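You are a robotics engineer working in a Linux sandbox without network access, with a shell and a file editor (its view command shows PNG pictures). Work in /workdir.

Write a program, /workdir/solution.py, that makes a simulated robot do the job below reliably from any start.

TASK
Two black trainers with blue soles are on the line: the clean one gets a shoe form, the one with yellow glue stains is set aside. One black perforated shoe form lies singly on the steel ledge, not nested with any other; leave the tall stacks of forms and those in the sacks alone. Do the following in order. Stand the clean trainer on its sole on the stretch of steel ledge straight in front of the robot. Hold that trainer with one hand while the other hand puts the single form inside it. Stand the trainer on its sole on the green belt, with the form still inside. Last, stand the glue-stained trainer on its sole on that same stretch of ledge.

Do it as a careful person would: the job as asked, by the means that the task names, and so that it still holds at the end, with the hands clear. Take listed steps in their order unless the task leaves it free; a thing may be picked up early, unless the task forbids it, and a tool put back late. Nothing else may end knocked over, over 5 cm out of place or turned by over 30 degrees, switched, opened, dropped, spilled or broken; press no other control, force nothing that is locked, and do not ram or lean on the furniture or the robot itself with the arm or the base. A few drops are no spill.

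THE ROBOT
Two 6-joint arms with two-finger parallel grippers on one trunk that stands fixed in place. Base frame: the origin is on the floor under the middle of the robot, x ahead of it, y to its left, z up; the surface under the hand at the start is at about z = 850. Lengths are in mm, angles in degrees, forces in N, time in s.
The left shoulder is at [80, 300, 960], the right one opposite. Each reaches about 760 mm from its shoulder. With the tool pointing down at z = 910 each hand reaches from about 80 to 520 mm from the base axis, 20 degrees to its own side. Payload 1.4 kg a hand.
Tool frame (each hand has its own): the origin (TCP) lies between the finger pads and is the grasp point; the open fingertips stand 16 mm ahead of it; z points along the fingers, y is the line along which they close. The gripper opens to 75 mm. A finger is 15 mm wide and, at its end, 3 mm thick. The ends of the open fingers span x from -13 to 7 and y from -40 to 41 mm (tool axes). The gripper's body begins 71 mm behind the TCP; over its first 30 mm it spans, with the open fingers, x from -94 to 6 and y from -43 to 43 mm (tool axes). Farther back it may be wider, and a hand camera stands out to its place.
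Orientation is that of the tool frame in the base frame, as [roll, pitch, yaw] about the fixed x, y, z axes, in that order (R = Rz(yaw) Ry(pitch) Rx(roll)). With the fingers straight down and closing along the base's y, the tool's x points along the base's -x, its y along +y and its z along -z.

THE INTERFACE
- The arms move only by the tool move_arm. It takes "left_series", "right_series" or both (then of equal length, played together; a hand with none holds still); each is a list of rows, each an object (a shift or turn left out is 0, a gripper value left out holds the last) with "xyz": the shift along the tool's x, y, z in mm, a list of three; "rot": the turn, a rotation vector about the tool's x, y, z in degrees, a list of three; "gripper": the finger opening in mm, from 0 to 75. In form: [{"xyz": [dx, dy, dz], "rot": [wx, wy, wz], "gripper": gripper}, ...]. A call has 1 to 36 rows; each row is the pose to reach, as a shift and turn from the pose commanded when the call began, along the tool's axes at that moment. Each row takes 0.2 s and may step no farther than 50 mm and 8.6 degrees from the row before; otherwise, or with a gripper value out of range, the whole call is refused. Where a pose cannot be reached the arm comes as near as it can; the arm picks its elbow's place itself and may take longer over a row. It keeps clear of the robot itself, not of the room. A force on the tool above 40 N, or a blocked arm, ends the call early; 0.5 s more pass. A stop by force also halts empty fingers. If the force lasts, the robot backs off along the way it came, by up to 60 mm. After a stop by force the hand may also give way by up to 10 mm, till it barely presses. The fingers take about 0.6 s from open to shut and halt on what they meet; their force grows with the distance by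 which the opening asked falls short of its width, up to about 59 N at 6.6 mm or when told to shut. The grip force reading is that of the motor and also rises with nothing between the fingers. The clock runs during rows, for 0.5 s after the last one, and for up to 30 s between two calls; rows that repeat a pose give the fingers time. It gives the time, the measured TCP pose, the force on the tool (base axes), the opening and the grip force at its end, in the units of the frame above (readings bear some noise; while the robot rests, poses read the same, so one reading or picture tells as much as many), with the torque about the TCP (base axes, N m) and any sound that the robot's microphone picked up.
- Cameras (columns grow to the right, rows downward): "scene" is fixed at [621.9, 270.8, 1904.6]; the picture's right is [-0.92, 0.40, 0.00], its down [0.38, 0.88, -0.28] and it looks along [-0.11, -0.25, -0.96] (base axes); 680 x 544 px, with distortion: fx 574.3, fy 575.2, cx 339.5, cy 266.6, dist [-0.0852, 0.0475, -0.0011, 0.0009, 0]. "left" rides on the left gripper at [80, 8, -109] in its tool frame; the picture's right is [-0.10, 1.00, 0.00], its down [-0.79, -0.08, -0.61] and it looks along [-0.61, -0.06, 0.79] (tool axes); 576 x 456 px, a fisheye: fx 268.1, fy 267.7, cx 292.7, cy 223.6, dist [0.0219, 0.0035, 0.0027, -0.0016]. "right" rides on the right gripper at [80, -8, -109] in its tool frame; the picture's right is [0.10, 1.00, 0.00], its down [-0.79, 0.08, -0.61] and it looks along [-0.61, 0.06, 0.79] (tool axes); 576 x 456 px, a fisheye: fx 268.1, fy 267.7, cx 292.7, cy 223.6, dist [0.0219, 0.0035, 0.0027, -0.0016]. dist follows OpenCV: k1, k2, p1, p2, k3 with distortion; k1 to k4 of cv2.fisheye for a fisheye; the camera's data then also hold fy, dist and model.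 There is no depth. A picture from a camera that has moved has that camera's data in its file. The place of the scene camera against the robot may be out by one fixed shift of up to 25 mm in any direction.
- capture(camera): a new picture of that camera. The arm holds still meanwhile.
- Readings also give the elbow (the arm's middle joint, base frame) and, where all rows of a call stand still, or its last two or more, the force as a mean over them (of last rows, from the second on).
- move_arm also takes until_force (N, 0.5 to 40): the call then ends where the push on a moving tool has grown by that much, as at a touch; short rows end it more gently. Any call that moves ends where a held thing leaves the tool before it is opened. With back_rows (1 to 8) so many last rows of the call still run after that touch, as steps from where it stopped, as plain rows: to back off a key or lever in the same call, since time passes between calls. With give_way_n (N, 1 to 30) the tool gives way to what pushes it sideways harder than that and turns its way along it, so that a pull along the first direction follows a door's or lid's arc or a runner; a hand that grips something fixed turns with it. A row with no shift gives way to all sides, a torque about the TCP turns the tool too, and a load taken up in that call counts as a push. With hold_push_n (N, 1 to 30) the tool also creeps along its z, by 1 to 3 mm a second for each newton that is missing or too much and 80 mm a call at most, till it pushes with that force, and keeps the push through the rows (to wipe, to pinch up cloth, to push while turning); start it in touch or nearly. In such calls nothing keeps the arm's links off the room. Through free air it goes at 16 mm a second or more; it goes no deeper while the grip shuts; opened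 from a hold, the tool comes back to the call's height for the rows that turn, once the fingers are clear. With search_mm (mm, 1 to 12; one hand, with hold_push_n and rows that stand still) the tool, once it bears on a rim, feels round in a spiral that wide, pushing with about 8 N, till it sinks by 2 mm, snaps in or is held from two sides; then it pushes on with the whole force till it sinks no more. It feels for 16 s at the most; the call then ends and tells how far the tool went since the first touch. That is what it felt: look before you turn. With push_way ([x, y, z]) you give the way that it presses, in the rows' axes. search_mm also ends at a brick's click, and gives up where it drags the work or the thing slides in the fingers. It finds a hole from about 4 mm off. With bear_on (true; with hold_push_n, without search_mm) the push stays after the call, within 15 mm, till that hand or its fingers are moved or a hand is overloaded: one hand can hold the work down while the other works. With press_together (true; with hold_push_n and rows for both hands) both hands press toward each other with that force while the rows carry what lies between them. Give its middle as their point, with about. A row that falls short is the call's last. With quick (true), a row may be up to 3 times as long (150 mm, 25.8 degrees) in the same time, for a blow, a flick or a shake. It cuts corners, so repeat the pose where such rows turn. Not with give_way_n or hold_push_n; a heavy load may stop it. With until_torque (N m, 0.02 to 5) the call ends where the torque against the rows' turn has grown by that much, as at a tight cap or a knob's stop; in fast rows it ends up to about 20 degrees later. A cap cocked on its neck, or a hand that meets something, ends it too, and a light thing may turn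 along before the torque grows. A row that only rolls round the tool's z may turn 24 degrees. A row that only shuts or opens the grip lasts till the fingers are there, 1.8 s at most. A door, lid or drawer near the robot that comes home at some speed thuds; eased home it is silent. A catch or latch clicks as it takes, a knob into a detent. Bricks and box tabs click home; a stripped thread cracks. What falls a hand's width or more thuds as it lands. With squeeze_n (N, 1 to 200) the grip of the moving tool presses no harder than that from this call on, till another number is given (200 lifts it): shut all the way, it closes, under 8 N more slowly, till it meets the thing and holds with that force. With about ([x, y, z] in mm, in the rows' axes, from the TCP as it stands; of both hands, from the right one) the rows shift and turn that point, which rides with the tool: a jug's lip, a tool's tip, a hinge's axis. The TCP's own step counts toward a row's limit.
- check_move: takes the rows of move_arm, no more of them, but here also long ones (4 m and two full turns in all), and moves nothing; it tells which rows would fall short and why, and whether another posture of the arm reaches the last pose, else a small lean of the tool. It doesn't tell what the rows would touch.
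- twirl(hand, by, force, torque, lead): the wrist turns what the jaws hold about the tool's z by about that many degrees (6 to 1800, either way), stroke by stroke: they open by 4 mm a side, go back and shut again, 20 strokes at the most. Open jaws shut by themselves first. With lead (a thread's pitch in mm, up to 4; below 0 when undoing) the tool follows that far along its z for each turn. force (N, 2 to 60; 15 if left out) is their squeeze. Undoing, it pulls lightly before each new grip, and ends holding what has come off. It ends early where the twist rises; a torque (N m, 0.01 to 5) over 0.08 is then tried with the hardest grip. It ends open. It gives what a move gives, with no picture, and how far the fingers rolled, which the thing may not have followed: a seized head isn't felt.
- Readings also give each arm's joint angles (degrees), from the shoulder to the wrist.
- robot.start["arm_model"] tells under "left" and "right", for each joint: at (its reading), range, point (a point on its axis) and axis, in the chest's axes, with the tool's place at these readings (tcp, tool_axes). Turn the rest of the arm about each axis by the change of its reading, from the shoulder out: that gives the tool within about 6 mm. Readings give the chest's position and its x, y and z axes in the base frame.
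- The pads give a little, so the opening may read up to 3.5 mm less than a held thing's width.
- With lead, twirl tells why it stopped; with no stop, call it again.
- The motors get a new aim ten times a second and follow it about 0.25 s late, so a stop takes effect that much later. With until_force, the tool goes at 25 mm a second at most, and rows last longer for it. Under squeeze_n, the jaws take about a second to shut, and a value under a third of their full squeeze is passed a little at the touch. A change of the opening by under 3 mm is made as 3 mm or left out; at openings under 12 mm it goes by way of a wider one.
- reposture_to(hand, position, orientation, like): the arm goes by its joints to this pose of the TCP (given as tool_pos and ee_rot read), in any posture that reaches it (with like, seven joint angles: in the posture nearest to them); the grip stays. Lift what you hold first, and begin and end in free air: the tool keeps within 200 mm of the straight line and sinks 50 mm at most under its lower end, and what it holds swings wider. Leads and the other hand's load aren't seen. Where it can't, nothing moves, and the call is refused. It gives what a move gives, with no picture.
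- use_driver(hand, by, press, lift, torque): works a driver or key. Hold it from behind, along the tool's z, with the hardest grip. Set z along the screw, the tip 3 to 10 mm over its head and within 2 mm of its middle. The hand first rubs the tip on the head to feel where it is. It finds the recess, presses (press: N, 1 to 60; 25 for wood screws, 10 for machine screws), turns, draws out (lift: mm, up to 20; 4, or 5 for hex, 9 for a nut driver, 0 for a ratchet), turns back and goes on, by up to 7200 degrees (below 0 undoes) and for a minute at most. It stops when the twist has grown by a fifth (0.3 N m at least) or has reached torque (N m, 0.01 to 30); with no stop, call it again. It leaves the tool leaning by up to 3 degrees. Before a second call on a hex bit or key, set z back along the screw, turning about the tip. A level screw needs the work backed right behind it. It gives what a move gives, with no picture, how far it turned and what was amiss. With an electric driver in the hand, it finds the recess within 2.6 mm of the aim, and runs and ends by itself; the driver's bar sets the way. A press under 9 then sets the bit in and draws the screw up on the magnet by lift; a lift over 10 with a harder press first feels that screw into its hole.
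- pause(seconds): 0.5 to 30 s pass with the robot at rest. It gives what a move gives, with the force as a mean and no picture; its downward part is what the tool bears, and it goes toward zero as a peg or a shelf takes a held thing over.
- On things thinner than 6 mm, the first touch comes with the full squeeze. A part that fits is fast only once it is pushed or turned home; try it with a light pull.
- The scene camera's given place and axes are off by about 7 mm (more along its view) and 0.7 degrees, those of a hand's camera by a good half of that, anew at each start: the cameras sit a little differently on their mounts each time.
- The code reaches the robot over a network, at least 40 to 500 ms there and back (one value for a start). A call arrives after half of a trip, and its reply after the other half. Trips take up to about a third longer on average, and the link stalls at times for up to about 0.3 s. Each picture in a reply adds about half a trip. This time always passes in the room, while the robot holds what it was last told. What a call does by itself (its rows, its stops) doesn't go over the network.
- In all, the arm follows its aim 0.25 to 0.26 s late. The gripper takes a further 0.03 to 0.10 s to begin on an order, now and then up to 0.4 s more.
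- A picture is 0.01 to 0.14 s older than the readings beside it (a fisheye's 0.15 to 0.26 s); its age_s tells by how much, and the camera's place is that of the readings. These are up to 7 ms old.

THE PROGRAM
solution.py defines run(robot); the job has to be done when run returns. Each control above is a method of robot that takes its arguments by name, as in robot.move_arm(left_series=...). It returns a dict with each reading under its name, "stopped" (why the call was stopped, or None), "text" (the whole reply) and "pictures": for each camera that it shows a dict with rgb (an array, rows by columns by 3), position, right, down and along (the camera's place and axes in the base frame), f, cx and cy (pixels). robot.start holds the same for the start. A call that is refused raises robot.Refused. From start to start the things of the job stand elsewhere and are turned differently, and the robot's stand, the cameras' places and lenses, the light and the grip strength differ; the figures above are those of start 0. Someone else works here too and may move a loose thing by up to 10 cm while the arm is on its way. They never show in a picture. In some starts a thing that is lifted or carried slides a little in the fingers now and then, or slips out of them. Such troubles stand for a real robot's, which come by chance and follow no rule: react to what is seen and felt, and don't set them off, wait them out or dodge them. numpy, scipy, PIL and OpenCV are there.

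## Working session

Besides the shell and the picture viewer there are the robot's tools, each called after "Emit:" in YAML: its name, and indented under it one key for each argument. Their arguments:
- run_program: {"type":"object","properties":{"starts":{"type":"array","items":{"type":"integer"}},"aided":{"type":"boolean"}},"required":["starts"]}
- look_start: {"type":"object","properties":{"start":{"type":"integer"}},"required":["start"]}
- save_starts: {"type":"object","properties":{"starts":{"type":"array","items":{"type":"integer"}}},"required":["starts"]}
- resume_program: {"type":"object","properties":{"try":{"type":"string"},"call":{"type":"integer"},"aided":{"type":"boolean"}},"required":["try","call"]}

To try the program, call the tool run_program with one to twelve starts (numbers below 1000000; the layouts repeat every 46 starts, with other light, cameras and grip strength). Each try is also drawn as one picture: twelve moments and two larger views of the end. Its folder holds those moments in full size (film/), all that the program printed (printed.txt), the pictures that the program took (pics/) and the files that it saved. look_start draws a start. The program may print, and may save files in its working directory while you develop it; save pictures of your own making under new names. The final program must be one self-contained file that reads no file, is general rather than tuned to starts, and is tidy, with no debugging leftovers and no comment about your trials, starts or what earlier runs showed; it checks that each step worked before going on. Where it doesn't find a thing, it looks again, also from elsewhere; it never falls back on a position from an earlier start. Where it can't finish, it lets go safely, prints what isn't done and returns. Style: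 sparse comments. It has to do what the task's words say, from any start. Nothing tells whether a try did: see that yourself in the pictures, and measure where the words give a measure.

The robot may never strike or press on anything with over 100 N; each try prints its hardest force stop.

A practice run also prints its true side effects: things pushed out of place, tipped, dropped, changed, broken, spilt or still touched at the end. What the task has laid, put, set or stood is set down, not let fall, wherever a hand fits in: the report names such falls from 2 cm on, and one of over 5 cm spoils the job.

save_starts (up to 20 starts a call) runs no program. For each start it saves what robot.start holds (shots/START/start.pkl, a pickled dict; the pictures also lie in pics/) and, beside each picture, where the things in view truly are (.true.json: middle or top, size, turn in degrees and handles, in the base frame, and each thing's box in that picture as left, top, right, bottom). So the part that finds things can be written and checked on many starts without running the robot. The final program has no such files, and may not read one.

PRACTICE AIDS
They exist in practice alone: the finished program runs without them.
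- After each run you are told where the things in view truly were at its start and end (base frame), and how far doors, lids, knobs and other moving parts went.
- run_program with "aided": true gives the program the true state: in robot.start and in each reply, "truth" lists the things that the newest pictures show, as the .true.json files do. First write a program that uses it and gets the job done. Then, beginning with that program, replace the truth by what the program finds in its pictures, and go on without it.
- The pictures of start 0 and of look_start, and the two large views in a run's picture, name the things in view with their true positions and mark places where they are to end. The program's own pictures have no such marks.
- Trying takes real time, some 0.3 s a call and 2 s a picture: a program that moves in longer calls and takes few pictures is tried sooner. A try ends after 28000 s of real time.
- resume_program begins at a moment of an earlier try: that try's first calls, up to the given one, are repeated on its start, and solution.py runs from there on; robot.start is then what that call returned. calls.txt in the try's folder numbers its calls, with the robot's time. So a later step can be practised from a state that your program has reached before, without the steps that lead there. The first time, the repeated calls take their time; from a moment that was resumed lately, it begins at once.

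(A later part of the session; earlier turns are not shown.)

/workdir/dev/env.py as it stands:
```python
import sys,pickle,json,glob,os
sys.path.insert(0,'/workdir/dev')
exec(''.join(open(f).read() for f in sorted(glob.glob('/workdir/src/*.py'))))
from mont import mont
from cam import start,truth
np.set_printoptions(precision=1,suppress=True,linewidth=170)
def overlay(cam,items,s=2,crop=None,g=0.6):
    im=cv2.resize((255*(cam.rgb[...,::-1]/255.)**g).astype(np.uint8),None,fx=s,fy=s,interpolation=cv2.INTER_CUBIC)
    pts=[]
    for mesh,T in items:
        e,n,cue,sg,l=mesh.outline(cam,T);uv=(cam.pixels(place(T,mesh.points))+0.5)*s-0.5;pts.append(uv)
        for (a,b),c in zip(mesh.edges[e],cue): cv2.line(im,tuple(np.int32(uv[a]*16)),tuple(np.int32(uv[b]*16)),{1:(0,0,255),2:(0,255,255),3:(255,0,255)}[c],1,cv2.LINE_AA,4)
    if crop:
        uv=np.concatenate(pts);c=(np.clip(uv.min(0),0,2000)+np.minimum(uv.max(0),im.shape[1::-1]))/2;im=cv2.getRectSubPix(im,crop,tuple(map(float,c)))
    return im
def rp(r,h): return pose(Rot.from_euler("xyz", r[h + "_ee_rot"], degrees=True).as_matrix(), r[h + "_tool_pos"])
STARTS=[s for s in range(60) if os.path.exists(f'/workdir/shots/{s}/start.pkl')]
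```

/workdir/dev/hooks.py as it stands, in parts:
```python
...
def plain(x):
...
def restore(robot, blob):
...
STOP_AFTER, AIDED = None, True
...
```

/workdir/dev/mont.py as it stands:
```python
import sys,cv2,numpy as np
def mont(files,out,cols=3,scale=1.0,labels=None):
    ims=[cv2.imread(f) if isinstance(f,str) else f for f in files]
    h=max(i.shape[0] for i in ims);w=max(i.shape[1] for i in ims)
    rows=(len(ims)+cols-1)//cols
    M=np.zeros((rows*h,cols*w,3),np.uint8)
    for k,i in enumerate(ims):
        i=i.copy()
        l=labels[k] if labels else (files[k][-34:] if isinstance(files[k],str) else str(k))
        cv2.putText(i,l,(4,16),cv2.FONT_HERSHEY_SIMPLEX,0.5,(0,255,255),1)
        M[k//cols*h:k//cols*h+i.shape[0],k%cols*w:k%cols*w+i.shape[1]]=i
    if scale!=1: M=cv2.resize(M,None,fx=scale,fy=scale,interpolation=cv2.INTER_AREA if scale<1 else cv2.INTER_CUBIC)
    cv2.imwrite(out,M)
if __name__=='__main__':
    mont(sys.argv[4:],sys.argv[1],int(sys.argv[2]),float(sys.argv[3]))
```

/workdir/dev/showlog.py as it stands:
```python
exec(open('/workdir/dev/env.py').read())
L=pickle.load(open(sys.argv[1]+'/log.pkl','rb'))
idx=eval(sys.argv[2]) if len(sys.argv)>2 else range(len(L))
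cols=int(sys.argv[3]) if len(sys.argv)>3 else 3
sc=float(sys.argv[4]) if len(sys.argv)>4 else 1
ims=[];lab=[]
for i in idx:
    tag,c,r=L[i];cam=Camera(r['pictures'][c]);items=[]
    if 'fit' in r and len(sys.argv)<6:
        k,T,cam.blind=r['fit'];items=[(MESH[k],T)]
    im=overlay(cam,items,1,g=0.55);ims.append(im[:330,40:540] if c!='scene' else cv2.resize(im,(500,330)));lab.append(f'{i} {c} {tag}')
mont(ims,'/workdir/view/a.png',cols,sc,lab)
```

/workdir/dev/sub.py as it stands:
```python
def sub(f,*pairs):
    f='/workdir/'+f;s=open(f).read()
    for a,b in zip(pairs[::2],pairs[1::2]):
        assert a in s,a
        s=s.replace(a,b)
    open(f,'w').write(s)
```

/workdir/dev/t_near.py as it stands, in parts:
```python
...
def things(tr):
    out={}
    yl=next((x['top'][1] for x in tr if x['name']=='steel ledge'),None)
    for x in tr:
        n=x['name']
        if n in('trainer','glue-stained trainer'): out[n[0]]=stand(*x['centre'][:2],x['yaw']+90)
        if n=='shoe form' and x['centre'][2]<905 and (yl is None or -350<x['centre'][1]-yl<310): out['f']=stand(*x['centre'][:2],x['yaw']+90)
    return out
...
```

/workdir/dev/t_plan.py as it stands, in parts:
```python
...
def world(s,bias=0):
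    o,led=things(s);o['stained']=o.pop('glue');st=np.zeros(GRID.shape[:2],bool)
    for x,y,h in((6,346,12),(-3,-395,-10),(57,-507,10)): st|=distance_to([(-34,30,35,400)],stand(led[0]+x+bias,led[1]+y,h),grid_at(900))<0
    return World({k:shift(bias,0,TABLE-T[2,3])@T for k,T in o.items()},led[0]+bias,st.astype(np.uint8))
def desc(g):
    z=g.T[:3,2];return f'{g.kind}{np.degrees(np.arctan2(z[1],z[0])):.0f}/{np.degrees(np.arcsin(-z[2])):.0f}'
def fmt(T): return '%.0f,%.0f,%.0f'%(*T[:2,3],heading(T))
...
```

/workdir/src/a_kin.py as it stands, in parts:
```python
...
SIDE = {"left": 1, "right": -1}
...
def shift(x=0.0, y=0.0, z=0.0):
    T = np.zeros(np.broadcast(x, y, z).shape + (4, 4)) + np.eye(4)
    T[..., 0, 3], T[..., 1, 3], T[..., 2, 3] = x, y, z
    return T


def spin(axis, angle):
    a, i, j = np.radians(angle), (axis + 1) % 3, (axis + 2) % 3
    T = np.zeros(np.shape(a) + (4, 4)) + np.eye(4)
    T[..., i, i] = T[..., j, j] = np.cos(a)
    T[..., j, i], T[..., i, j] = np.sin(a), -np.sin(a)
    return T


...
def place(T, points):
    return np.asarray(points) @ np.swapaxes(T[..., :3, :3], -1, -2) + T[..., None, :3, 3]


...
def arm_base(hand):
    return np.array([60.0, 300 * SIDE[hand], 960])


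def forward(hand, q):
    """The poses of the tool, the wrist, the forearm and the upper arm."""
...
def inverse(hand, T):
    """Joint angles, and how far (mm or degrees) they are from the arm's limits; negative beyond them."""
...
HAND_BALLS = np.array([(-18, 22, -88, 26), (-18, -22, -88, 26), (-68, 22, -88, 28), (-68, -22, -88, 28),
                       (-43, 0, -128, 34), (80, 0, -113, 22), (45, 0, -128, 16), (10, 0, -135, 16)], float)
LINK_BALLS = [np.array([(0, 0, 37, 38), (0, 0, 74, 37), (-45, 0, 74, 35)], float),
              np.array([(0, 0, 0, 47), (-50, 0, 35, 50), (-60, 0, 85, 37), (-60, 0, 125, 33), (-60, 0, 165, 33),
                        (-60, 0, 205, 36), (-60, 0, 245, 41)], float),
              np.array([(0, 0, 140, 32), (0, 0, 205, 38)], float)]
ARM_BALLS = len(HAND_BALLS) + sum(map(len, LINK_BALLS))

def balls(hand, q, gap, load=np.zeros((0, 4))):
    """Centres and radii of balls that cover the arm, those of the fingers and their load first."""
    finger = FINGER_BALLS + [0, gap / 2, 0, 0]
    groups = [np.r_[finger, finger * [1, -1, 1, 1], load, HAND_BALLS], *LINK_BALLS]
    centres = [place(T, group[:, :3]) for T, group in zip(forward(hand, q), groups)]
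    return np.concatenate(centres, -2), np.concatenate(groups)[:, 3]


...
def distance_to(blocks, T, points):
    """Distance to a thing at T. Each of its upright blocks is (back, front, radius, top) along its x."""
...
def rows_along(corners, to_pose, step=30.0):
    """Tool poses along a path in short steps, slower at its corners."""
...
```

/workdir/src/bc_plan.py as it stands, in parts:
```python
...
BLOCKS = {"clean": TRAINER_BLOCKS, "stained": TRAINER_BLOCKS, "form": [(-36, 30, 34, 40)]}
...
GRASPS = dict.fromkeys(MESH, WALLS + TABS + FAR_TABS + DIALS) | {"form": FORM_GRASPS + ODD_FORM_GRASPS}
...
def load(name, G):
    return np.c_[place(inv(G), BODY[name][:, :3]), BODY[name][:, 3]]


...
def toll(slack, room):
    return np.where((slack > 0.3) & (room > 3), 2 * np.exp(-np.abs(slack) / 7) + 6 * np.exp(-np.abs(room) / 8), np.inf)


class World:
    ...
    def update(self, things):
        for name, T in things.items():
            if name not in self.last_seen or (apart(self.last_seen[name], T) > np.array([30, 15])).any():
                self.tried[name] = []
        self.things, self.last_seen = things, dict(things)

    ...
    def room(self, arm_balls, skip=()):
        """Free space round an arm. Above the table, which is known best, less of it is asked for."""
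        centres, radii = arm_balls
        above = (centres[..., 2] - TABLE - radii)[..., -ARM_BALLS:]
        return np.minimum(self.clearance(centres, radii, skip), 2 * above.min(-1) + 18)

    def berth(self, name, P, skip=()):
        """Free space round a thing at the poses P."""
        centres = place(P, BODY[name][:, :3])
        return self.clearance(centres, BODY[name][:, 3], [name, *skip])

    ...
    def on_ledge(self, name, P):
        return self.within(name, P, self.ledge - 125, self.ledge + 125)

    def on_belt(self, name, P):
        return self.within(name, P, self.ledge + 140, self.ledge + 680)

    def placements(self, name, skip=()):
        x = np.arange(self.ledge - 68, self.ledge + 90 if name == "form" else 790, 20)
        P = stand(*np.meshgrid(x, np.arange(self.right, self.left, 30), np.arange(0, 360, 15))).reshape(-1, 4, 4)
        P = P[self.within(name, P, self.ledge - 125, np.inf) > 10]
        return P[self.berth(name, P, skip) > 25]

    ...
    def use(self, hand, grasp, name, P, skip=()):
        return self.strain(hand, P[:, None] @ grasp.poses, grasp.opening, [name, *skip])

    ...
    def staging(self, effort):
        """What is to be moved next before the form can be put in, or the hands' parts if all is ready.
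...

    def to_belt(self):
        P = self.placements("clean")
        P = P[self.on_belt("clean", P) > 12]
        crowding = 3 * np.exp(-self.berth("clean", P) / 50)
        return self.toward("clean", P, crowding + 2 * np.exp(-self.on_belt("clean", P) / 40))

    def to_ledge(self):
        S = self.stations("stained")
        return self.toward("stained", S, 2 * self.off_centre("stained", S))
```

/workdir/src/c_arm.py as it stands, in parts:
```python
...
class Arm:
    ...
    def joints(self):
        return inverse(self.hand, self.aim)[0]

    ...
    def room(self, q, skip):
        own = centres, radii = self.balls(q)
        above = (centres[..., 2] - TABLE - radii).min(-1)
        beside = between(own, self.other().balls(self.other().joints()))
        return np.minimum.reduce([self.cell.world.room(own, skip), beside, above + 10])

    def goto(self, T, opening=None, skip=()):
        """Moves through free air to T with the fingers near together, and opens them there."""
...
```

Emit:
run_program:
  starts: [15,61,107,79,106,95]
  aided: true

```text
start 15: the program ran to its end; ended at 595 s after 397 calls; force stops 0; side effects: none; picture: runs/026_start15/film.png
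truly, at the start (base frame, mm): trainer middle [824.0, 233.0, 903.0], turned -178.0 degrees; steel ledge top [430.0, 150.0, 850.0], turned -90.0 degrees; shoe form middle [476.0, 169.0, 869.0], turned 121.0 degrees; green belt top [840.0, 300.0, 848.0], turned -90.0 degrees; glue-stained trainer middle [806.0, -101.0, 903.0], turned 113.0 degrees; shoe form middle [427.0, -245.0, 884.0], turned -100.0 degrees; shoe form middle [427.0, -245.0, 892.0], turned -100.0 degrees; shoe form middle [427.0, -245.0, 877.0], turned -100.0 degrees; shoe form middle [427.0, -245.0, 899.0], turned -100.0 degrees; shoe form middle [427.0, -245.0, 869.0], turned -100.0 degrees; shoe form middle [427.0, -245.0, 906.0], turned -100.0 degrees; shoe form middle [427.0, -245.0, 914.0], turned -100.0 degrees; shoe form middle [427.0, -245.0, 921.0], turned -100.0 degrees; shoe form middle [427.0, -245.0, 929.0], turned -100.0 degrees; shoe form middle [487.0, -357.0, 884.0], turned -104.0 degrees; shoe form middle [487.0, -357.0, 892.0], turned -104.0 degrees
truly, at the end (base frame, mm): trainer middle [782.0, 192.0, 903.0], turned -78.0 degrees; steel ledge top [430.0, 150.0, 850.0], turned -90.0 degrees; shoe form middle [746.0, 184.0, 889.0], turned -81.0 degrees; green belt top [840.0, 300.0, 848.0], turned -90.0 degrees; glue-stained trainer middle [447.0, 73.0, 905.0], turned 163.0 degrees; shoe form middle [426.0, -247.0, 1040.0], turned -98.0 degrees; shoe form middle [426.0, -247.0, 1032.0], turned -98.0 degrees; shoe form middle [426.0, -247.0, 1047.0], turned -98.0 degrees; shoe form middle [426.0, -247.0, 1025.0], turned -98.0 degrees; shoe form middle [426.0, -247.0, 1055.0], turned -98.0 degrees; shoe form middle [426.0, -247.0, 1017.0], turned -98.0 degrees; shoe form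 middle [426.0, -247.0, 1062.0], turned -98.0 degrees; shoe form middle [426.0, -247.0, 1010.0], turned -98.0 degrees; shoe form middle [426.0, -247.0, 1003.0], turned -98.0 degrees; shoe form middle [426.0, -247.0, 995.0], turned -98.0 degrees; shoe form middle [426.0, -247.0, 988.0], turned -98.0 degrees
truly, parts that move: lacing dial turns from 0 (shut) to 180 (open) degrees: 0 at the start, 0 to 8.2 on the way, 0.2 at the end; shoe tongue turns from -62 (shut) to 60 (open) degrees: -19.7 at the start, -25.6 to 58 on the way, -20.3 at the end
Setback: the form is not where it was
Setback: the left hand has no hold on the clean
Setback: found no way to move the stained
Setback: found no way to move the stained
real s 1438 calls 397 {'move_arm': 1078, 'reposture_to': 2, 'pause': 170, 'capture': 95}

start 61: the program ran to its end; ended at 651 s after 413 calls; force stops 0; side effects: none; picture: runs/026_start61/film.png
truly, at the start (base frame, mm): trainer middle [824.0, 233.0, 903.0], turned -178.0 degrees; steel ledge top [430.0, 150.0, 850.0], turned -90.0 degrees; shoe form middle [476.0, 169.0, 869.0], turned 121.0 degrees; green belt top [840.0, 300.0, 848.0], turned -90.0 degrees; glue-stained trainer middle [806.0, -101.0, 903.0], turned 113.0 degrees; shoe form middle [427.0, -245.0, 884.0], turned -100.0 degrees; shoe form middle [427.0, -245.0, 892.0], turned -100.0 degrees; shoe form middle [427.0, -245.0, 877.0], turned -100.0 degrees; shoe form middle [427.0, -245.0, 899.0], turned -100.0 degrees; shoe form middle [427.0, -245.0, 869.0], turned -100.0 degrees; shoe form middle [427.0, -245.0, 906.0], turned -100.0 degrees; shoe form middle [427.0, -245.0, 914.0], turned -100.0 degrees; shoe form middle [427.0, -245.0, 921.0],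 turned -100.0 degrees; shoe form middle [427.0, -245.0, 929.0], turned -100.0 degrees; shoe form middle [487.0, -357.0, 884.0], turned -104.0 degrees; shoe form middle [487.0, -357.0, 892.0], turned -104.0 degrees
truly, at the end (base frame, mm): trainer middle [783.0, 186.0, 903.0], turned -77.0 degrees; steel ledge top [430.0, 150.0, 850.0], turned -90.0 degrees; shoe form middle [751.0, 178.0, 889.0], turned -82.0 degrees; green belt top [840.0, 300.0, 848.0], turned -90.0 degrees; glue-stained trainer middle [450.0, 68.0, 905.0], turned 162.0 degrees; shoe form middle [429.0, -250.0, 1032.0], turned -97.0 degrees; shoe form middle [429.0, -250.0, 1040.0], turned -97.0 degrees; shoe form middle [429.0, -250.0, 1025.0], turned -97.0 degrees; shoe form middle [429.0, -250.0, 1047.0], turned -97.0 degrees; shoe form middle [429.0, -250.0, 1017.0], turned -97.0 degrees; shoe form middle [429.0, -250.0, 1055.0], turned -97.0 degrees; shoe form middle [429.0, -250.0, 1010.0], turned -97.0 degrees; shoe form middle [429.0, -250.0, 1062.0], turned -97.0 degrees; shoe form middle [429.0, -250.0, 1003.0], turned -97.0 degrees; shoe form middle [429.0, -250.0, 995.0], turned -97.0 degrees; shoe form middle [429.0, -250.0, 988.0], turned -97.0 degrees
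truly, parts that move: lacing dial turns from 0 (shut) to 180 (open) degrees: 0 at the start, 0 to 14.1 on the way, 0 at the end; shoe tongue turns from -62 (shut) to 60 (open) degrees: -19.7 at the start, -21.4 to 55 on the way, -16.6 at the end
Setback: the left hand has no hold on the clean
Setback: the form is not where it was
Setback: found no way to move the stained
Setback: found no way to move the stained
Not sure: the form may not lie flat in the trainer
real s 1540 calls 413 {'move_arm': 1177, 'reposture_to': 2, 'pause': 171, 'capture': 105}

start 107: the program ran to its end; ended at 501 s after 358 calls; force stops 0; side effects: none; picture: runs/026_start107/film.png
truly, at the start (base frame, mm): trainer middle [824.0, 233.0, 903.0], turned -178.0 degrees; steel ledge top [430.0, 150.0, 850.0], turned -90.0 degrees; shoe form middle [476.0, 169.0, 869.0], turned 121.0 degrees; green belt top [840.0, 300.0, 848.0], turned -90.0 degrees; glue-stained trainer middle [806.0, -101.0, 903.0], turned 113.0 degrees; shoe form middle [427.0, -245.0, 884.0], turned -100.0 degrees; shoe form middle [427.0, -245.0, 892.0], turned -100.0 degrees; shoe form middle [427.0, -245.0, 877.0], turned -100.0 degrees; shoe form middle [427.0, -245.0, 899.0], turned -100.0 degrees; shoe form middle [427.0, -245.0, 869.0], turned -100.0 degrees; shoe form middle [427.0, -245.0, 906.0], turned -100.0 degrees; shoe form middle [427.0, -245.0, 914.0], turned -100.0 degrees; shoe form middle [427.0, -245.0, 921.0], turned -100.0 degrees; shoe form middle [427.0, -245.0, 929.0], turned -100.0 degrees; shoe form middle [487.0, -357.0, 884.0], turned -104.0 degrees; shoe form middle [487.0, -357.0, 892.0], turned -104.0 degrees
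truly, at the end (base frame, mm): trainer middle [691.0, 201.0, 903.0], turned -9.0 degrees; steel ledge top [430.0, 150.0, 850.0], turned -90.0 degrees; shoe form middle [687.0, 175.0, 889.0], turned -13.0 degrees; green belt top [840.0, 300.0, 848.0], turned -90.0 degrees; glue-stained trainer middle [451.0, 72.0, 905.0], turned 161.0 degrees; shoe form middle [427.0, -249.0, 1032.0], turned -97.0 degrees; shoe form middle [427.0, -249.0, 1040.0], turned -97.0 degrees; shoe form middle [427.0, -249.0, 1025.0], turned -97.0 degrees; shoe form middle [427.0, -249.0, 1047.0], turned -97.0 degrees; shoe form middle [427.0, -249.0, 1018.0], turned -97.0 degrees; shoe form middle [427.0, -249.0, 1055.0], turned -97.0 degrees; shoe form middle [427.0, -249.0, 1010.0], turned -97.0 degrees; shoe form middle [427.0, -249.0, 1063.0], turned -97.0 degrees; shoe form middle [427.0, -249.0, 1003.0], turned -97.0 degrees; shoe form middle [427.0, -249.0, 995.0], turned -97.0 degrees; shoe form middle [427.0, -249.0, 988.0], turned -97.0 degrees
truly, parts that move: lacing dial turns from 0 (shut) to 180 (open) degrees: 0 at the start, 0 to 7 on the way, 0.7 at the end; shoe tongue turns from -62 (shut) to 60 (open) degrees: -19.7 at the start, -28.6 to 58.3 on the way, -21.8 at the end
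Setback: the left hand has no hold on the clean
Setback: found no way to move the stained
Setback: found no way to move the stained
real s 1206 calls 358 {'move_arm': 922, 'reposture_to': 2, 'pause': 138, 'capture': 71}

start 79: the program ran to its end; ended at 472 s after 315 calls; force stops 0; side effects: none; picture: runs/026_start79/film.png
truly, at the start (base frame, mm): trainer middle [760.0, 83.0, 903.0], turned -27.0 degrees; steel ledge top [480.0, 0.0, 850.0], turned -90.0 degrees; shoe form middle [508.0, 91.0, 869.0], turned 6.0 degrees; green belt top [890.0, 150.0, 848.0], turned -90.0 degrees; glue-stained trainer middle [740.0, -241.0, 903.0], turned 157.0 degrees; shoe form middle [486.0, 346.0, 884.0], turned -78.0 degrees; shoe form middle [486.0, 346.0, 892.0], turned -78.0 degrees; shoe form middle [486.0, 346.0, 877.0], turned -78.0 degrees; shoe form middle [486.0, 346.0, 899.0], turned -78.0 degrees; shoe form middle [486.0, 346.0, 869.0], turned -78.0 degrees; shoe form middle [486.0, 346.0, 906.0], turned -78.0 degrees; shoe form middle [486.0, 346.0, 914.0], turned -78.0 degrees; shoe form middle [486.0, 346.0, 921.0], turned -78.0 degrees; shoe form middle [486.0, 346.0, 929.0], turned -78.0 degrees; shoe form middle [486.0, 346.0, 936.0], turned -78.0 degrees; shoe form middle [486.0, 346.0, 944.0], turned -78.0 degrees
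truly, at the end (base frame, mm): trainer middle [775.0, 74.0, 903.0], turned -104.0 degrees; steel ledge top [480.0, 0.0, 850.0], turned -90.0 degrees; shoe form middle [742.0, 83.0, 889.0], turned -104.0 degrees; green belt top [890.0, 150.0, 848.0], turned -90.0 degrees; glue-stained trainer middle [472.0, -5.0, 905.0], turned 161.0 degrees; shoe form middle [485.0, 346.0, 1047.0], turned -77.0 degrees; shoe form middle [485.0, 346.0, 1040.0], turned -77.0 degrees; shoe form middle [485.0, 346.0, 1055.0], turned -77.0 degrees; shoe form middle [485.0, 346.0, 1033.0], turned -77.0 degrees; shoe form middle [485.0, 346.0, 1062.0], turned -77.0 degrees; shoe form middle [485.0, 346.0, 1025.0], turned -77.0 degrees; shoe form middle [485.0, 346.0, 1070.0], turned -77.0 degrees; shoe form middle [485.0, 346.0, 1018.0], turned -77.0 degrees; shoe form middle [485.0, 346.0, 1077.0], turned -77.0 degrees; shoe form middle [485.0, 346.0, 1010.0], turned -77.0 degrees; shoe form middle [485.0, 346.0, 1084.0], turned -77.0 degrees
truly, parts that move: shoe tongue turns from -62 (shut) to 60 (open) degrees: -19.7 at the start, -21.4 to 44.4 on the way, -17.3 at the end; shoe tongue turns from -62 (shut) to 60 (open) degrees: -21.4 at the start, -21.4 to -21.4 on the way, -21.4 at the end; lacing dial turns from 0 (shut) to 180 (open) degrees: 0 at the start, 0 to 0.3 on the way, 0.3 at the end; shoe tongue turns from -62 (shut) to 60 (open) degrees: -19.7 at the start, -19.7 to -19.7 on the way, -19.7 at the end; shoe tongue turns from -62 (shut) to 60 (open) degrees: -19.5 at the start, -19.5 to -19.5 on the way, -19.5 at the end; shoe tongue turns from -62 (shut) to 60 (open) degrees: -19.4 at the start, -19.4 to -19.4 on the way, -19.4 at the end
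real s 850 calls 315 {'move_arm': 648, 'reposture_to': 2, 'pause': 84, 'capture': 68}

start 106: the program ran to its end; ended at 496 s after 315 calls; force stops 0; side effects: none; picture: runs/026_start106/film.png
truly, at the start (base frame, mm): trainer middle [831.0, 294.0, 903.0], turned 136.0 degrees; steel ledge top [430.0, 250.0, 850.0], turned -90.0 degrees; shoe form middle [484.0, 163.0, 869.0], turned 140.0 degrees; green belt top [840.0, 400.0, 848.0], turned -90.0 degrees; glue-stained trainer middle [737.0, -47.0, 903.0], turned -31.0 degrees; shoe form middle [487.0, -257.0, 884.0], turned -104.0 degrees; shoe form middle [487.0, -257.0, 892.0], turned -104.0 degrees; shoe form middle [487.0, -257.0, 877.0], turned -104.0 degrees; shoe form middle [487.0, -257.0, 899.0], turned -104.0 degrees; shoe form middle [487.0, -257.0, 869.0], turned -104.0 degrees; shoe form middle [487.0, -257.0, 906.0], turned -104.0 degrees; shoe form middle [487.0, -257.0, 914.0], turned -104.0 degrees; shoe form middle [487.0, -257.0, 921.0], turned -104.0 degrees; shoe form middle [487.0, -257.0, 929.0], turned -104.0 degrees; shoe form middle [487.0, -257.0, 936.0], turned -104.0 degrees; shoe form middle [487.0, -257.0, 944.0], turned -104.0 degrees
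truly, at the end (base frame, mm): trainer middle [680.0, 303.0, 903.0], turned -2.0 degrees; steel ledge top [430.0, 250.0, 850.0], turned -90.0 degrees; shoe form middle [679.0, 267.0, 889.0], turned 2.0 degrees; green belt top [840.0, 400.0, 848.0], turned -90.0 degrees; glue-stained trainer middle [737.0, -47.0, 903.0], turned -31.0 degrees; shoe form middle [427.0, -145.0, 1033.0], turned -100.0 degrees; shoe form middle [426.0, -145.0, 1025.0], turned -100.0 degrees; shoe form middle [427.0, -145.0, 1040.0], turned -100.0 degrees; shoe form middle [426.0, -145.0, 1018.0], turned -100.0 degrees; shoe form middle [427.0, -145.0, 1048.0], turned -100.0 degrees; shoe form middle [426.0, -145.0, 1010.0], turned -100.0 degrees; shoe form middle [427.0, -145.0, 1055.0], turned -100.0 degrees; shoe form middle [427.0, -145.0, 1063.0], turned -100.0 degrees; shoe form middle [427.0, -145.0, 1003.0], turned -100.0 degrees; shoe form middle [427.0, -145.0, 995.0], turned -100.0 degrees; shoe form middle [427.0, -145.0, 988.0], turned -100.0 degrees
truly, parts that move: lacing dial turns from 0 (shut) to 180 (open) degrees: 0 at the start, 0 to 16.4 on the way, 14.6 at the end; shoe tongue turns from -62 (shut) to 60 (open) degrees: -19.7 at the start, -21.7 to 57.8 on the way, -18.5 at the end; lacing dial turns from 0 (shut) to 180 (open) degrees: 4 at the start, 4 to 4 on the way, 4 at the end; lacing dial turns from 0 (shut) to 180 (open) degrees: 0 at the start, 0 to 0 on the way, 0 at the end; lacing dial's pull-up release slides from 0 (shut) to 3 (open) mm: -0 at the start, -0 to -0 on the way, -0 at the end; lacing dial turns from 0 (shut) to 180 (open) degrees: 2 at the start, 2 to 2 on the way, 2 at the end; shoe tongue turns from -62 (shut) to 60 (open) degrees: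 -14.4 at the start, -14.4 to -14.4 on the way, -14.4 at the end; shoe tongue turns from -62 (shut) to 60 (open) degrees: -21.4 at the start, -21.4 to -21.4 on the way, -21.4 at the end
Setback: found no way to move the stained
Setback: found no way to move the stained
Setback: found no way to move the stained
Setback: found no way to move the stained
Setback: found no way to move the stained
Not done: stand the stained trainer on the ledge
real s 1038 calls 315 {'move_arm': 662, 'reposture_to': 2, 'pause': 86, 'capture': 154}

start 95: the program ran to its end; ended at 483 s after 328 calls; force stops 0; side effects: none; picture: runs/026_start95/film.png
truly, at the start (base frame, mm): trainer middle [758.0, 25.0, 903.0], turned 36.0 degrees; steel ledge top [430.0, -50.0, 850.0], turned -90.0 degrees; shoe form middle [445.0, -25.0, 869.0], turned -19.0 degrees; green belt top [840.0, 100.0, 848.0], turned -90.0 degrees; glue-stained trainer middle [786.0, -258.0, 903.0], turned 57.0 degrees; shoe form middle [436.0, 296.0, 884.0], turned -78.0 degrees; shoe form middle [436.0, 296.0, 892.0], turned -78.0 degrees; shoe form middle [436.0, 296.0, 877.0], turned -78.0 degrees; shoe form middle [436.0, 296.0, 899.0], turned -78.0 degrees; shoe form middle [436.0, 296.0, 869.0], turned -78.0 degrees; shoe form middle [436.0, 296.0, 906.0], turned -78.0 degrees; shoe form middle [436.0, 296.0, 914.0], turned -78.0 degrees; shoe form middle [436.0, 296.0, 921.0], turned -78.0 degrees; shoe form middle [436.0, 296.0, 929.0], turned -78.0 degrees; shoe form middle [436.0, 296.0, 936.0], turned -78.0 degrees; shoe form middle [436.0, 296.0, 944.0], turned -78.0 degrees
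truly, at the end (base frame, mm): trainer middle [785.0, 39.0, 903.0], turned -92.0 degrees; shoe form middle [746.0, 40.0, 889.0], turned -91.0 degrees; green belt top [840.0, 100.0, 848.0], turned -90.0 degrees; glue-stained trainer middle [417.0, -17.0, 905.0], turned 165.0 degrees; shoe form middle [435.0, 296.0, 1033.0], turned -77.0 degrees; shoe form middle [435.0, 296.0, 1040.0], turned -77.0 degrees; shoe form middle [435.0, 296.0, 1025.0], turned -77.0 degrees; shoe form middle [435.0, 296.0, 1047.0], turned -77.0 degrees; shoe form middle [435.0, 296.0, 1018.0], turned -77.0 degrees; shoe form middle [435.0, 296.0, 1055.0], turned -77.0 degrees; shoe form middle [435.0, 296.0, 1010.0], turned -77.0 degrees; shoe form middle [435.0, 296.0, 1062.0], turned -77.0 degrees; shoe form middle [435.0, 296.0, 1003.0], turned -77.0 degrees; shoe form middle [435.0, 296.0, 1070.0], turned -77.0 degrees; shoe form middle [435.0, 296.0, 995.0], turned -77.0 degrees; shoe form middle [435.0, 296.0, 1077.0], turned -77.0 degrees
truly, parts that move: lacing dial turns from 0 (shut) to 180 (open) degrees: 0 at the start, 0 to 57.9 on the way, 9.5 at the end; shoe tongue turns from -62 (shut) to 60 (open) degrees: -19.7 at the start, -21.4 to 42.4 on the way, -19.1 at the end
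Setback: the form is not where it was
Setback: the left arm stopped: out of reach
Setback: the left arm stopped: out of reach
real s 964 calls 328 {'move_arm': 729, 'reposture_to': 6, 'pause': 89, 'capture': 65}
```

```bash
cd /workdir; for r in 106 107 95; do echo == $r; dev/lg 026_start$r | grep -E "survey|MOVE|FILL|SETBACK|STOPPED|eased|REACH" | cut -c1-130| uniq -f2; done; dev/lg 026_start107 | grep -B9 -A1 "no hold" | cut -c1-150; dev/lg 026_start61 | grep -A6 "UNDER True" | cut -c1-150
```

```text
== 106
 24 17 survey ledge 426.0 -115.0 535.0 [430.0, 250.0] [np.float64(0.97), np.float64(0.92)]
 24 17 MOVE form left form180/58 478,245,-120
 62 44 MOVE form left form180/65 478,275,-120
 100 74 MOVE form left form180/65 478,245,-120
 136 101 MOVE clean left dial130/16 558,95,-150
 180 131 MOVE clean left wall180/53 358,185,90
 224 160 MOVE clean right wall0/45 358,275,90
 268 188 FILL left form-0/89 tab0/24
 385 276 MOVE clean left dial-120/25 698,305,90
 431 311 SETBACK found no way to move the stained
== 107
 24 17 survey ledge 433.0 -195.0 465.0 [430.0, 150.0] [np.float64(0.95), np.float64(0.94)]
 24 17 MOVE form left form180/65 485,285,-105
 61 45 MOVE clean left dial80/11 545,105,-135
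 95 70 SETBACK the left hand has no hold on the clean
 103 75 MOVE clean left tab78/4 785,195,-30
 116 79 eased 4.0
 146 106 MOVE clean left tab0/22 685,165,15
 187 135 MOVE clean left wall0/45 485,135,15
 228 167 MOVE clean right wall0/45 365,195,90
 284 203 FILL left form-0/89 tab0/24
 390 283 MOVE clean left dial-130/25 705,195,90
 433 318 SETBACK found no way to move the stained
 433 320 MOVE stained right dial140/11 445,75,-105
== 95
 25 17 survey ledge 431.0 -405.0 265.0 [430.0, -50.0] [np.float64(0.76), np.float64(0.94)]
 25 17 MOVE form right form0/72 483,-225,90
 37 21 SETBACK the form is not where it was
 43 24 MOVE form right form0/72 483,-225,90
 88 56 MOVE clean left dial-140/16 463,45,165
 135 85 MOVE clean right wall180/53 363,-105,-90
 174 111 FILL right form-0/89 tab0/24
 181 112 REACH time_s: 181.2 left_tool_pos: [203.9, 208.7, 955.9] left_ee_rot: [-157.4, 17.3, 169.7] left_contact_force: [-0.6, 0.
 182 113 SETBACK the left arm stopped: out of reach
 184 115 FILL right form-0/89 tab0/24
 191 116 REACH time_s: 191.2 left_tool_pos: [202.9, 204.0, 953.8] left_ee_rot: [-156.2, 16.0, 169.2] left_contact_force: [-0.1, 0.
 192 117 SETBACK the left arm stopped: out of reach
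 194 119 FILL right form-0/89 tab0/24
 301 199 MOVE clean left wall0/45 643,45,0
 353 235 MOVE clean left tab0/10 783,45,0
 400 267 MOVE stained right dial-170/16 563,-165,150
 440 297 MOVE stained right wall180/53 423,-15,-105
 61 45 SNAP move
 61 45 MOVE clean left dial80/11 545,105,-135
 74 49 TRUE c.dial 0 | c.ngue -19.7
 74 49 look#8 clean 0.75 [2 -0.7 -0 6 4.3 -7.5 0.5] tcp [26.1 -71.2 121.6] lead [2 -1 -3]
 78 54 look#9 clean 0.77 [1.8 -0.7 -1.1 4.9 1.9 -4.1 0.9] tcp [36.7 -32.3 99.9] lead [0 -2 4]
 81 58 look#10 clean 0.65 [2.3 -1.6 -2 5.4 0.7 -3.4 0.7] tcp [38.4 -32.2 101.7] lead [-0 -2 -7]
 87 63 look#11 clean 0.78 [1.9 -1.6 -0.3 3.9 1.7 0.6 -1.1] tcp [42.8 -26.2 85.1] lead [-2 -3 -15]
 92 68 TRUE c.ngue -15.6
 92 68 look#12 clean 0.78 [1.8 -1.4 -0.3 4.2 0.6 5.1 -0.1] tcp [48.2 -25.8 84.1] lead [-1 6 -13]
 95 70 SETBACK the left hand has no hold on the clean
 95 70 taken l lead [-2 2 -11] F [0 -1 1] gap 0.0
 463 303 UNDER True
 471 307 TRUE clean 375 204 925 h89 t3 z863 | form in -32 -1 47 h84 t3 z887 | c.ngue -13.2
 471 307 tongue#57 [18 1 -1] l lead [-2 -18 21] F [-4 4 -9] gap 66.2
 473 308 letgo r lead [-1 2 -3] F [0 -1 2] gap 13.9
 491 316 TRUE clean 375 197 905 h89 t0 z850 | form in -33 0 41 h83 t0 z872
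 491 316 world clean 371,199,89 | stained 803,-97,-158
 491 316 SNAP move
```

```bash
cd /workdir; for r in runs/024_* runs/026_*; do r=${r#runs/}; echo "$r $(dev/lg $r | grep -A2 'UNDER True' | tail -2 | cut -d' ' -f4- | sed 's/| c.ngue.*//; s/TRUE//' | tr '\n' ' ')"; done | cut -c5-190; grep -m1 REACH runs/026_start95/log.txt | cut -c1-100; grep -n -i -m3 "reach" runs/026_start95/calls.txt | cut -c1-600
```

```text
start28  clean 428 -69 905 h-88 t0 z850 | form in -30 -1 41 h-84 t0 z872  tongue#57 [-8 3 1] r lead [1 0 -4] F [-5 -2 -2] gap 75.0 
start33  form in -27 -1 41 h-94 t0 z872  tongue#67 [-4 4 -2] r lead [1 0 -3] F [-6 -2 -2] gap 74.8 
start37  form in -33 -1 42 h94 t0 z872  tongue#36 [-11 3 3] l lead [-1 0 3] F [-0 1 -2] gap 75.0 
start49  form in -26 0 41 h-90 t0 z872  tongue#57 [-12 1 -3] r lead [0 0 -0] F [-3 -0 -2] gap 75.0 
start54  form in -35 -1 41 h-88 t0 z872  tongue#35 [-12 2 -1] r lead [1 -0 1] F [-2 -2 -1] gap 75.0 
start60  form in -27 -1 41 h98 t0 z872  tongue#56 [-10 1 0] l lead [0 -0 6] F [-1 0 -3] gap 75.0 
start65  clean 353 70 905 h90 t0 z850 | form in -31 -2 41 h89 t0 z872  tongue#66 [-10 4 4] l lead [1 -2 1] F [-2 1 -2] gap 75.0 
start69  form in -29 -0 42 h90 t0 z872  tongue#39 [-11 5 2] l lead [-0 -1 -1] F [-2 2 -3] gap 75.0 
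start75  clean 352 70 905 h91 t0 z849 | form in -30 -1 43 h88 t0 z872  tongue#42 [-6 8 4] l lead [-0 -0 -2] F [-3 2 -1] gap 75.0 
start78  clean 376 186 906 h92 t0 z850 | form in -23 -0 42 h91 t0 z872  tongue#55 [-6 6 1] l lead [1 0 3] F [-2 2 -1] gap 74.9 
start82  clean 370 22 905 h91 t0 z850 | form in -27 -2 41 h86 t0 z872  tongue#47 [-8 4 1] l lead [1 -1 -2] F [-4 4 -2] gap 75.0 
start9  form in -30 0 42 h-95 t0 z872  tongue#36 [-13 2 0] r lead [-0 -0 4] F [1 -1 -3] gap 75.1 
start106  clean 367 282 905 h90 t0 z850 | form in -35 -1 41 h94 t0 z872  tongue#51 [-12 3 1] l lead [0 1 3] F [-1 1 -2] gap 74.9 
start107  clean 370 205 905 h89 t0 z850 | form in -26 -0 41 h85 t0 z872  tongue#52 [-7 3 1] l lead [1 1 5] F [0 0 -2] gap 75.0 
start15  form in -35 1 41 h86 t0 z872  tongue#57 [-5 4 -1] l lead [1 -1 1] F [-2 1 -2] gap 74.9 
start61  clean 375 204 925 h89 t3 z863 | form in -32 -1 47 h84 t3 z887  tongue#57 [18 1 -1] l lead [-2 -18 21] F [-4 4 -9] gap 66.2 
start79  form in -34 1 41 h-88 t0 z872  tongue#40 [-8 4 -2] r lead [1 0 -2] F [-5 -2 -2] gap 74.9 
start95  form in -38 -1 41 h-87 t0 z872  tongue#40 [-11 3 -5] r lead [-0 0 1] F [-2 -2 -2] gap 74.9 
 181 112 REACH time_s: 181.2 left_tool_pos: [203.9, 208.7, 955.9] left_ee_rot: [-157.4, 17.3, 169.7]
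```

```bash
cd /workdir; dev/lg 026_start61 | sed -n '/SNAP insert/,/letgo/p' | cut -c1-140; python dev/showlog.py runs/026_start61 "[55,56,57]" 3 1 x; grep -E "^ *(111|112|113)\b" runs/026_start95/calls.txt | cut -c1-400; python - <<'E'
import pickle
L=pickle.load(open('/workdir/runs/026_start95/log.pkl','rb'))
print(L[0][2].keys())
E
```

```text
 426 267 SNAP insert
 427 269 TRUE form in 2 80 186 h88 t36 z981
 427 269 inhand 0.87 [0 -3.6 -1.8 3.2 -0.3 1.1] [-23.5 0.3 17.7]
 427 269 look#47 clean 0.71 [-4.4 -2.8 -1.6 4.2 1.7 -1.8 1.2] tcp [-13.4 80.8 196.3] lead [-4 -1 0]
 434 273 TRUE form in -68 -0 168 h92 t42 z961
 434 273 inhand 0.48 [1.4 2.8 -1 6 -0.4 -0.6] [-23.5 0.3 17.7]
 434 273 look#48 clean 0.97 [-3.7 -2.8 -0.6 7.3 -0.2 -3.9 -0.7] tcp [-82.1 -1 182.7] lead [1 -2 3]
 438 277 TRUE form in -70 3 114 h91 t45 z905
 438 277 inhand 0.55 [-1.2 -0.2 1 -1.1 0.9 -3.2] [-23.5 0.3 17.7]
 438 277 look#49 clean 0.79 [-2 -3.2 -0.6 5.4 1.1 7.2 0 ] tcp [-89.2 3.2 127.4] lead [-1 -0 2]
 440 279 inhand 0.55 [-3.2 1.6 0.4 -1.8 1.1 -2.1] [-23.5 0.3 17.7]
 440 279 tongue#50 [-17 -0 -0] l lead [-1 -0 2] F [3 -1 2] gap 64.8
 443 283 TRUE form in -55 1 100 h91 t48 z890
 443 283 inhand 0.44 [-0.1 -2.1 1.7 1.7 1.8 0.2] [-23.5 0.3 17.7]
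 443 283 tongue#51 [-18 -1 1] l lead [-2 0 -0] F [3 0 2] gap 64.8
 451 290 TRUE form in -51 3 134 h89 t21 z943 | c.ngue 49.8
 451 290 inhand 0.61 [-0.6 -8 -1.7 -6.2 -0.1 0.7] [-23.5 0.3 17.7]
 451 290 tongue#52 [60 -5 -0] l lead [2 2 -0] F [-4 1 -3] gap 64.8
 454 293 TRUE form in -44 1 124 h89 t21 z933
 454 293 inhand 0.52 [-0.1 -3.3 -0.7 0.9 -0.6 1.2] [-23.5 0.3 17.7]
 454 293 tongue#53 [60 -4 -0] l lead [0 3 -2] F [0 -2 2] gap 64.8
 456 296 TRUE form in -29 1 103 h90 t24 z910 | c.ngue 39.1
 456 296 inhand 0.36 [0.9 2.7 -1.8 7.7 -1 1.9] [-23.5 0.3 17.7]
 456 296 tongue#54 [46 -2 0] l lead [-0 1 2] F [1 -2 0] gap 64.8
 459 299 TRUE form in -18 2 94 h90 t29 z897 | c.ngue 41.6
 459 299 inhand 0.20 [0.3 -12.7 -2.3 10.8 3.6 3.9] [-23.5 0.3 17.7]
 459 299 tongue#55 [47 -2 1] l lead [-0 2 2] F [3 -1 0] gap 64.8
 463 303 TRUE form in -1 1 83 h90 t36 z880 | c.ngue 55
 463 303 inhand 0.05 [-0.5 3.5 -3.6 1 2 0.3] [-23.5 0.3 17.7]
 463 303 tongue#56 [60 -3 1] l lead [-0 4 2] F [3 -2 0] gap 64.8
 463 303 UNDER True
 471 307 TRUE clean 375 204 925 h89 t3 z863 | form in -32 -1 47 h84 t3 z887 | c.ngue -13.2
 471 307 tongue#57 [18 1 -1] l lead [-2 -18 21] F [-4 4 -9] gap 66.2
 473 308 letgo r lead [-1 2 -3] F [0 -1 2] gap 13.9
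111 174.5 s capture
112 181.2 s move_arm
113 182.0 s reposture_to
dict_keys(['stopped', 'text', 'taken', 'truth', 'pictures'])
```

View /workdir/view/a.png

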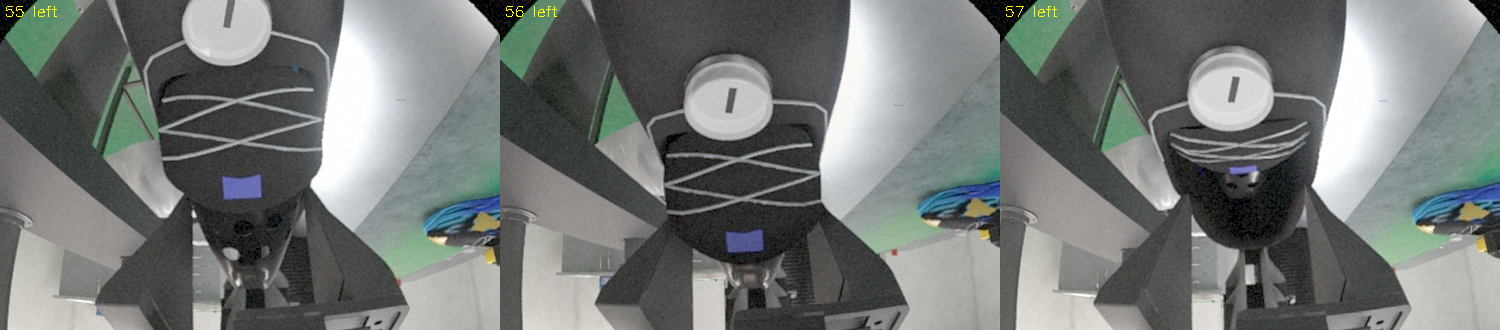

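```bash
cd /workdir; cat > dev/t_route.py <<'E'
exec(open('/workdir/dev/env.py').read())
exec(open('/workdir/dev/hooks.py').read().split('def plain(x)')[1].join(['def plain(x)','']).split('for m in "insert"')[0])
STATE={};AIDED=False
SN=pickle.load(open('/workdir/runs/026_start95/snaps.pkl','rb'));print(list(SN))
class R: start={}
cell,method,args=restore(R,SN[111]);cell.world.nearer=0
arm=cell.arms['left'];hold=args[2]
def sweep(corners,opening=None,step=30):
    print(np.array(corners))
    P=rows_along(np.array([arm.joints(), *corners]), lambda q: forward(arm.hand, q)[0], step)
    for T in P:
        q=inverse('left',T)[0];c,r=arm.balls(q)
        base=np.array([[60,300,z] for z in (880,920,960)]+[[80,300,960]]+list(place(forward('left',q)[3],[[0,0,z] for z in (40,80,120)])))
        d=np.linalg.norm(c[:18,None]-base,axis=-1)-r[:18,None]
        print(T[:3,3].round(),q.round(),'%.0f'%d.min(),np.unravel_index(d.argmin(),d.shape)[0],'%.0f'%arm.room(q,()))
arm.sweep=sweep;arm.grip=lambda *a:0
arm.goto(cell.world.things['clean']@hold.poses[0])
E
python dev/t_route.py | sed 's/\. / /g; s/  */ /g'; grep -h REACH runs/02[2-6]*/log.txt | cut -c1-10,30-110
```

```text
[17, 24, 56, 85, 111, 115, 119, 151, 199, 235, 267, 297]
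[[-12.2 -29 137 58.7 -26.6 -0.2]
 [-18.2 -21.1 135.8 38.3 -33.4 -3.3]
 [-21.2 -13 135.3 24.4 -40.5 -5.4]
 [-19.9 0.6 126.1 16.7 -58.8 33.5]
 [-19.5 2.3 123.1 16.7 -59 47.8]]
[ 246 294 1030.] [ -1 -44 126 60 -1 -0.] 78 15 53
[ 245 285 1022.] [ -2 -43 127 60 -3 -0.] 75 15 49
[ 242 271 1008.] [ -3 -41 128 60 -7 -0.] 70 15 46
[238 257 995.] [ -5 -39 130 60 -10 -0.] 64 15 44
[232 243 983.] [ -6 -37 131 59 -13 -0.] 59 15 44
[224 230 972.] [ -8 -35 133 59 -17 -0.] 55 15 45
[215 217 962.] [ -9 -33 134 59 -20 -0.] 50 15 44
[205 206 953.] [-11 -31 136 59 -23 -0.] 46 15 45
[198 199 948.] [-12 -30 136 59 -25 -0.] 44 15 43
[193 195 945.] [-12 -29 137 59 -27 -0.] 42 15 43
[200 190 945.] [-13 -28 137 57 -27 -1.] 46 15 40
[209 182 946.] [-14 -27 137 54 -28 -1.] 53 15 38
[223 168 947.] [-15 -25 136 49 -30 -2.] 65 15 34
[237 154 948.] [-17 -23 136 43 -32 -3.] 78 15 35
[244 145 949.] [-18 -22 136 40 -33 -3.] 85 15 34
[249 139 950.] [-18 -21 136 38 -33 -3.] 90 15 32
[253 134 950.] [-19 -20 136 36 -34 -4.] 95 15 32
[259 125 950.] [-19 -18 136 34 -36 -4.] 102 15 32
[267 111 949.] [-20 -16 135 29 -38 -5.] 114 15 34
[271 103 949.] [-21 -14 135 26 -40 -5.] 121 15 33
[274 98 948.] [-21 -13 135 24 -40 -5.] 126 15 33
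[276 96 949.] [-21 -12 135 24 -41 -3.] 129 15 33
[280 94 950.] [-21 -11 134 23 -43 -1.] 133 15 34
[287 90 951.] [-21 -10 133 22 -45 4.] 142 15 33
[293 86 952.] [-21 -8 132 21 -47 9.] 153 15 32
[300 81 954.] [-21 -6 131 21 -50 14.] 166 15 32
[307 77 955.] [-20 -5 130 20 -52 19.] 180 15 30
[315 73 956.] [-20 -3 128 19 -54 24.] 196 15 30
[322 68 958.] [-20 -1 127 18 -57 29.] 212 15 29
[326 66 958.] [-20 -0 127 17 -58 32.] 222 15 28
[329 64 959.] [-20 1 126 17 -59 34.] 229 15 28
[332 64 960.] [-20 1 126 17 -59 35.] 233 15 28
[336 63 960.] [-20 1 125 17 -59 37.] 239 15 27
[342 63 962.] [-20 1 125 17 -59 41.] 249 15 27
[348 62 963.] [-20 2 124 17 -59 44.] 259 15 26
[352 62 964.] [-20 2 123 17 -59 46.] 266 14 26
[354 62 965.] [-19 2 123 17 -59 48.] 266 14 26
 540 377 Rleft_tool_pos: [611.3, 61.5, 905.3] left_ee_rot: [-179.9, 39.9, 164.0] left_conta
 466 346 Rleft_tool_pos: [577.3, 13.0, 982.2] left_ee_rot: [106.0, 85.8, 16.4] left_contact
 181 112 Rleft_tool_pos: [203.9, 208.7, 955.9] left_ee_rot: [-157.4, 17.3, 169.7] left_cont
 191 116 Rleft_tool_pos: [202.9, 204.0, 953.8] left_ee_rot: [-156.2, 16.0, 169.2] left_cont
```

```bash
cd /workdir; cat > /tmp/ed.py <<'E'
exec(open('/workdir/dev/sub.py').read())
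sub('src/a_kin.py','''ARM_BALLS = len(HAND_BALLS) + sum(map(len, LINK_BALLS))''','''LINKS = sum(map(len, LINK_BALLS))''')
sub('src/bc_plan.py','[..., -ARM_BALLS:]','[..., -LINKS - len(HAND_BALLS):]',
'''    def to_belt(self):
        P = self.placements("clean")
        P = P[self.on_belt("clean", P) > 12]
        crowding = 3 * np.exp(-self.berth("clean", P) / 50)
''','''    def hindrance(self, name, P, other):
        """The cost of taking the other thing if this one stands at the poses P."""
        S, costs = self.things[other], [np.full(len(P), 15.0)]
        for hand, grasp in product(SIDE, GRASPS[other]):
            cost = grasp.cost + self.use(hand, grasp, other, S[None], [name])[0]
            if cost < np.inf:
                centres, radii = balls(hand, inverse(hand, S @ grasp.poses[-1])[0], grasp.opening)
                costs.append(cost + toll(99, (distance_to(BLOCKS[name], P, centres) - radii).min(-1) - 25))
        return np.min(costs, 0)

    def to_belt(self):
        P = self.placements("clean")
        P = P[self.on_belt("clean", P) > 12]
        crowding = 3 * np.exp(-self.berth("clean", P) / 50) + self.hindrance("clean", P, "stained")
''')
sub('src/c_arm.py','''        return np.minimum.reduce([self.cell.world.room(own, skip), beside, above + 10])''',
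'''        foot = (np.linalg.norm(centres[..., :2] - arm_base(self.hand)[:2], axis=-1) - radii)[..., :-LINKS].min(-1)
        return np.minimum.reduce([self.cell.world.room(own, skip), beside, above + 10, foot - 45])''')
E
python /tmp/ed.py; python dev/t_route.py | sed 's/\. / /g; s/  */ /g' | awk 'NR<7 || NR%4==0'
cat > dev/t_mc.py <<'E'
exec(open("/workdir/dev/t_plan.py").read().split("\nif __name__")[0])
def run_one(s,seed):
    rng=np.random.default_rng(s*100+seed);w=world(s,rng.normal()*4);line=f'{s}.{seed}';n=0;shoved=rng.random()<0.6;moves=0
    def do(name,m):
        nonlocal line
        hand,g,goal=m;line+=f' {name[0].upper()}{hand[0]}:{desc(g)}>{fmt(goal)}'
        k=4 if g.carries else 8
        w.things[name]=shift(*rng.normal(size=2)*k)@goal@spin(Z,rng.normal()*k*0.6);w.update(w.things);w.tried[name]=[];w.nearer=0
    fails=0
    for i in range(16):
        try:
            if 'form' in w.things:
                name,m=w.staging(1.5+0.7*max(moves-2,0))
                if name!='clean' and shoved:
                    shoved=False
                    for _ in range(50):
                        a=rng.random()*6.28;F=shift(*(rng.uniform(50,100)*np.array([np.cos(a),np.sin(a)])))@w.things['form']
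                        if w.on_ledge('form',F)>0 and w.berth('form',F)>8: w.things['form']=F;line+=' SHOVE '+fmt(F);break
                    continue
                if name: do(name,m);moves+=1
                else: line+=f' FILL{m[0][0]}';del w.things['form']
            elif w.on_belt('clean',w.things['clean'])<3: do('clean',w.to_belt())
            elif w.on_ledge('stained',w.things['stained'])<0: do('stained',w.to_ledge())
            else: return 'ok',i,line
            fails=0
        except Blocked as e:
            line+=' BLOCKED';fails+=1;w.nearer=min(w.nearer+10,30)
            if fails>4: return 'FAIL',i,line+' '+str(e)
    return 'LOOP',i,line
for seed in eval(sys.argv[2]):
  for s in eval(sys.argv[1]):
    if s in STARTS: print(*run_one(s,seed),flush=True)
E
export OMP_NUM_THREADS=1 OPENBLAS_NUM_THREADS=1; (timeout 3000 python dev/t_mc.py "range(0,46,2)" "range(4)" > /tmp/m0.txt 2>&1 &  timeout 3000 python dev/t_mc.py "range(1,46,2)" "range(4)" > /tmp/m1.txt 2>&1; wait); cat /tmp/m[01].txt | awk '{print $1,$2}' | sort | uniq -c | tr '\n' ';'
```

```text
[17, 24, 56, 85, 111, 115, 119, 151, 199, 235, 267, 297]
[[-19.5 2.3 123.1 16.7 -59 47.8]]
[ 252 295 1035.] [ -1 -44 125 59 -2 1.] 83 15 -9
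[ 260 286 1034.] [ -1 -42 125 57 -4 3.] 86 15 0
[ 274 272 1031.] [ -3 -39 125 54 -8 6.] 93 15 17
[ 287 257 1028.] [ -4 -36 125 51 -12 10.] 102 15 27
[ 310 226 1020.] [ -6 -29 124 46 -20 16.] 123 15 15
[ 343 160 1001.] [-12 -17 124 34 -35 29.] 173 15 10
[356 93 978.] [-17 -4 123 22 -51 41.] 236 15 20
Still running in the background as job /tmp/bash_jobs.1000/1173ad3de076 (pid 9328).
```

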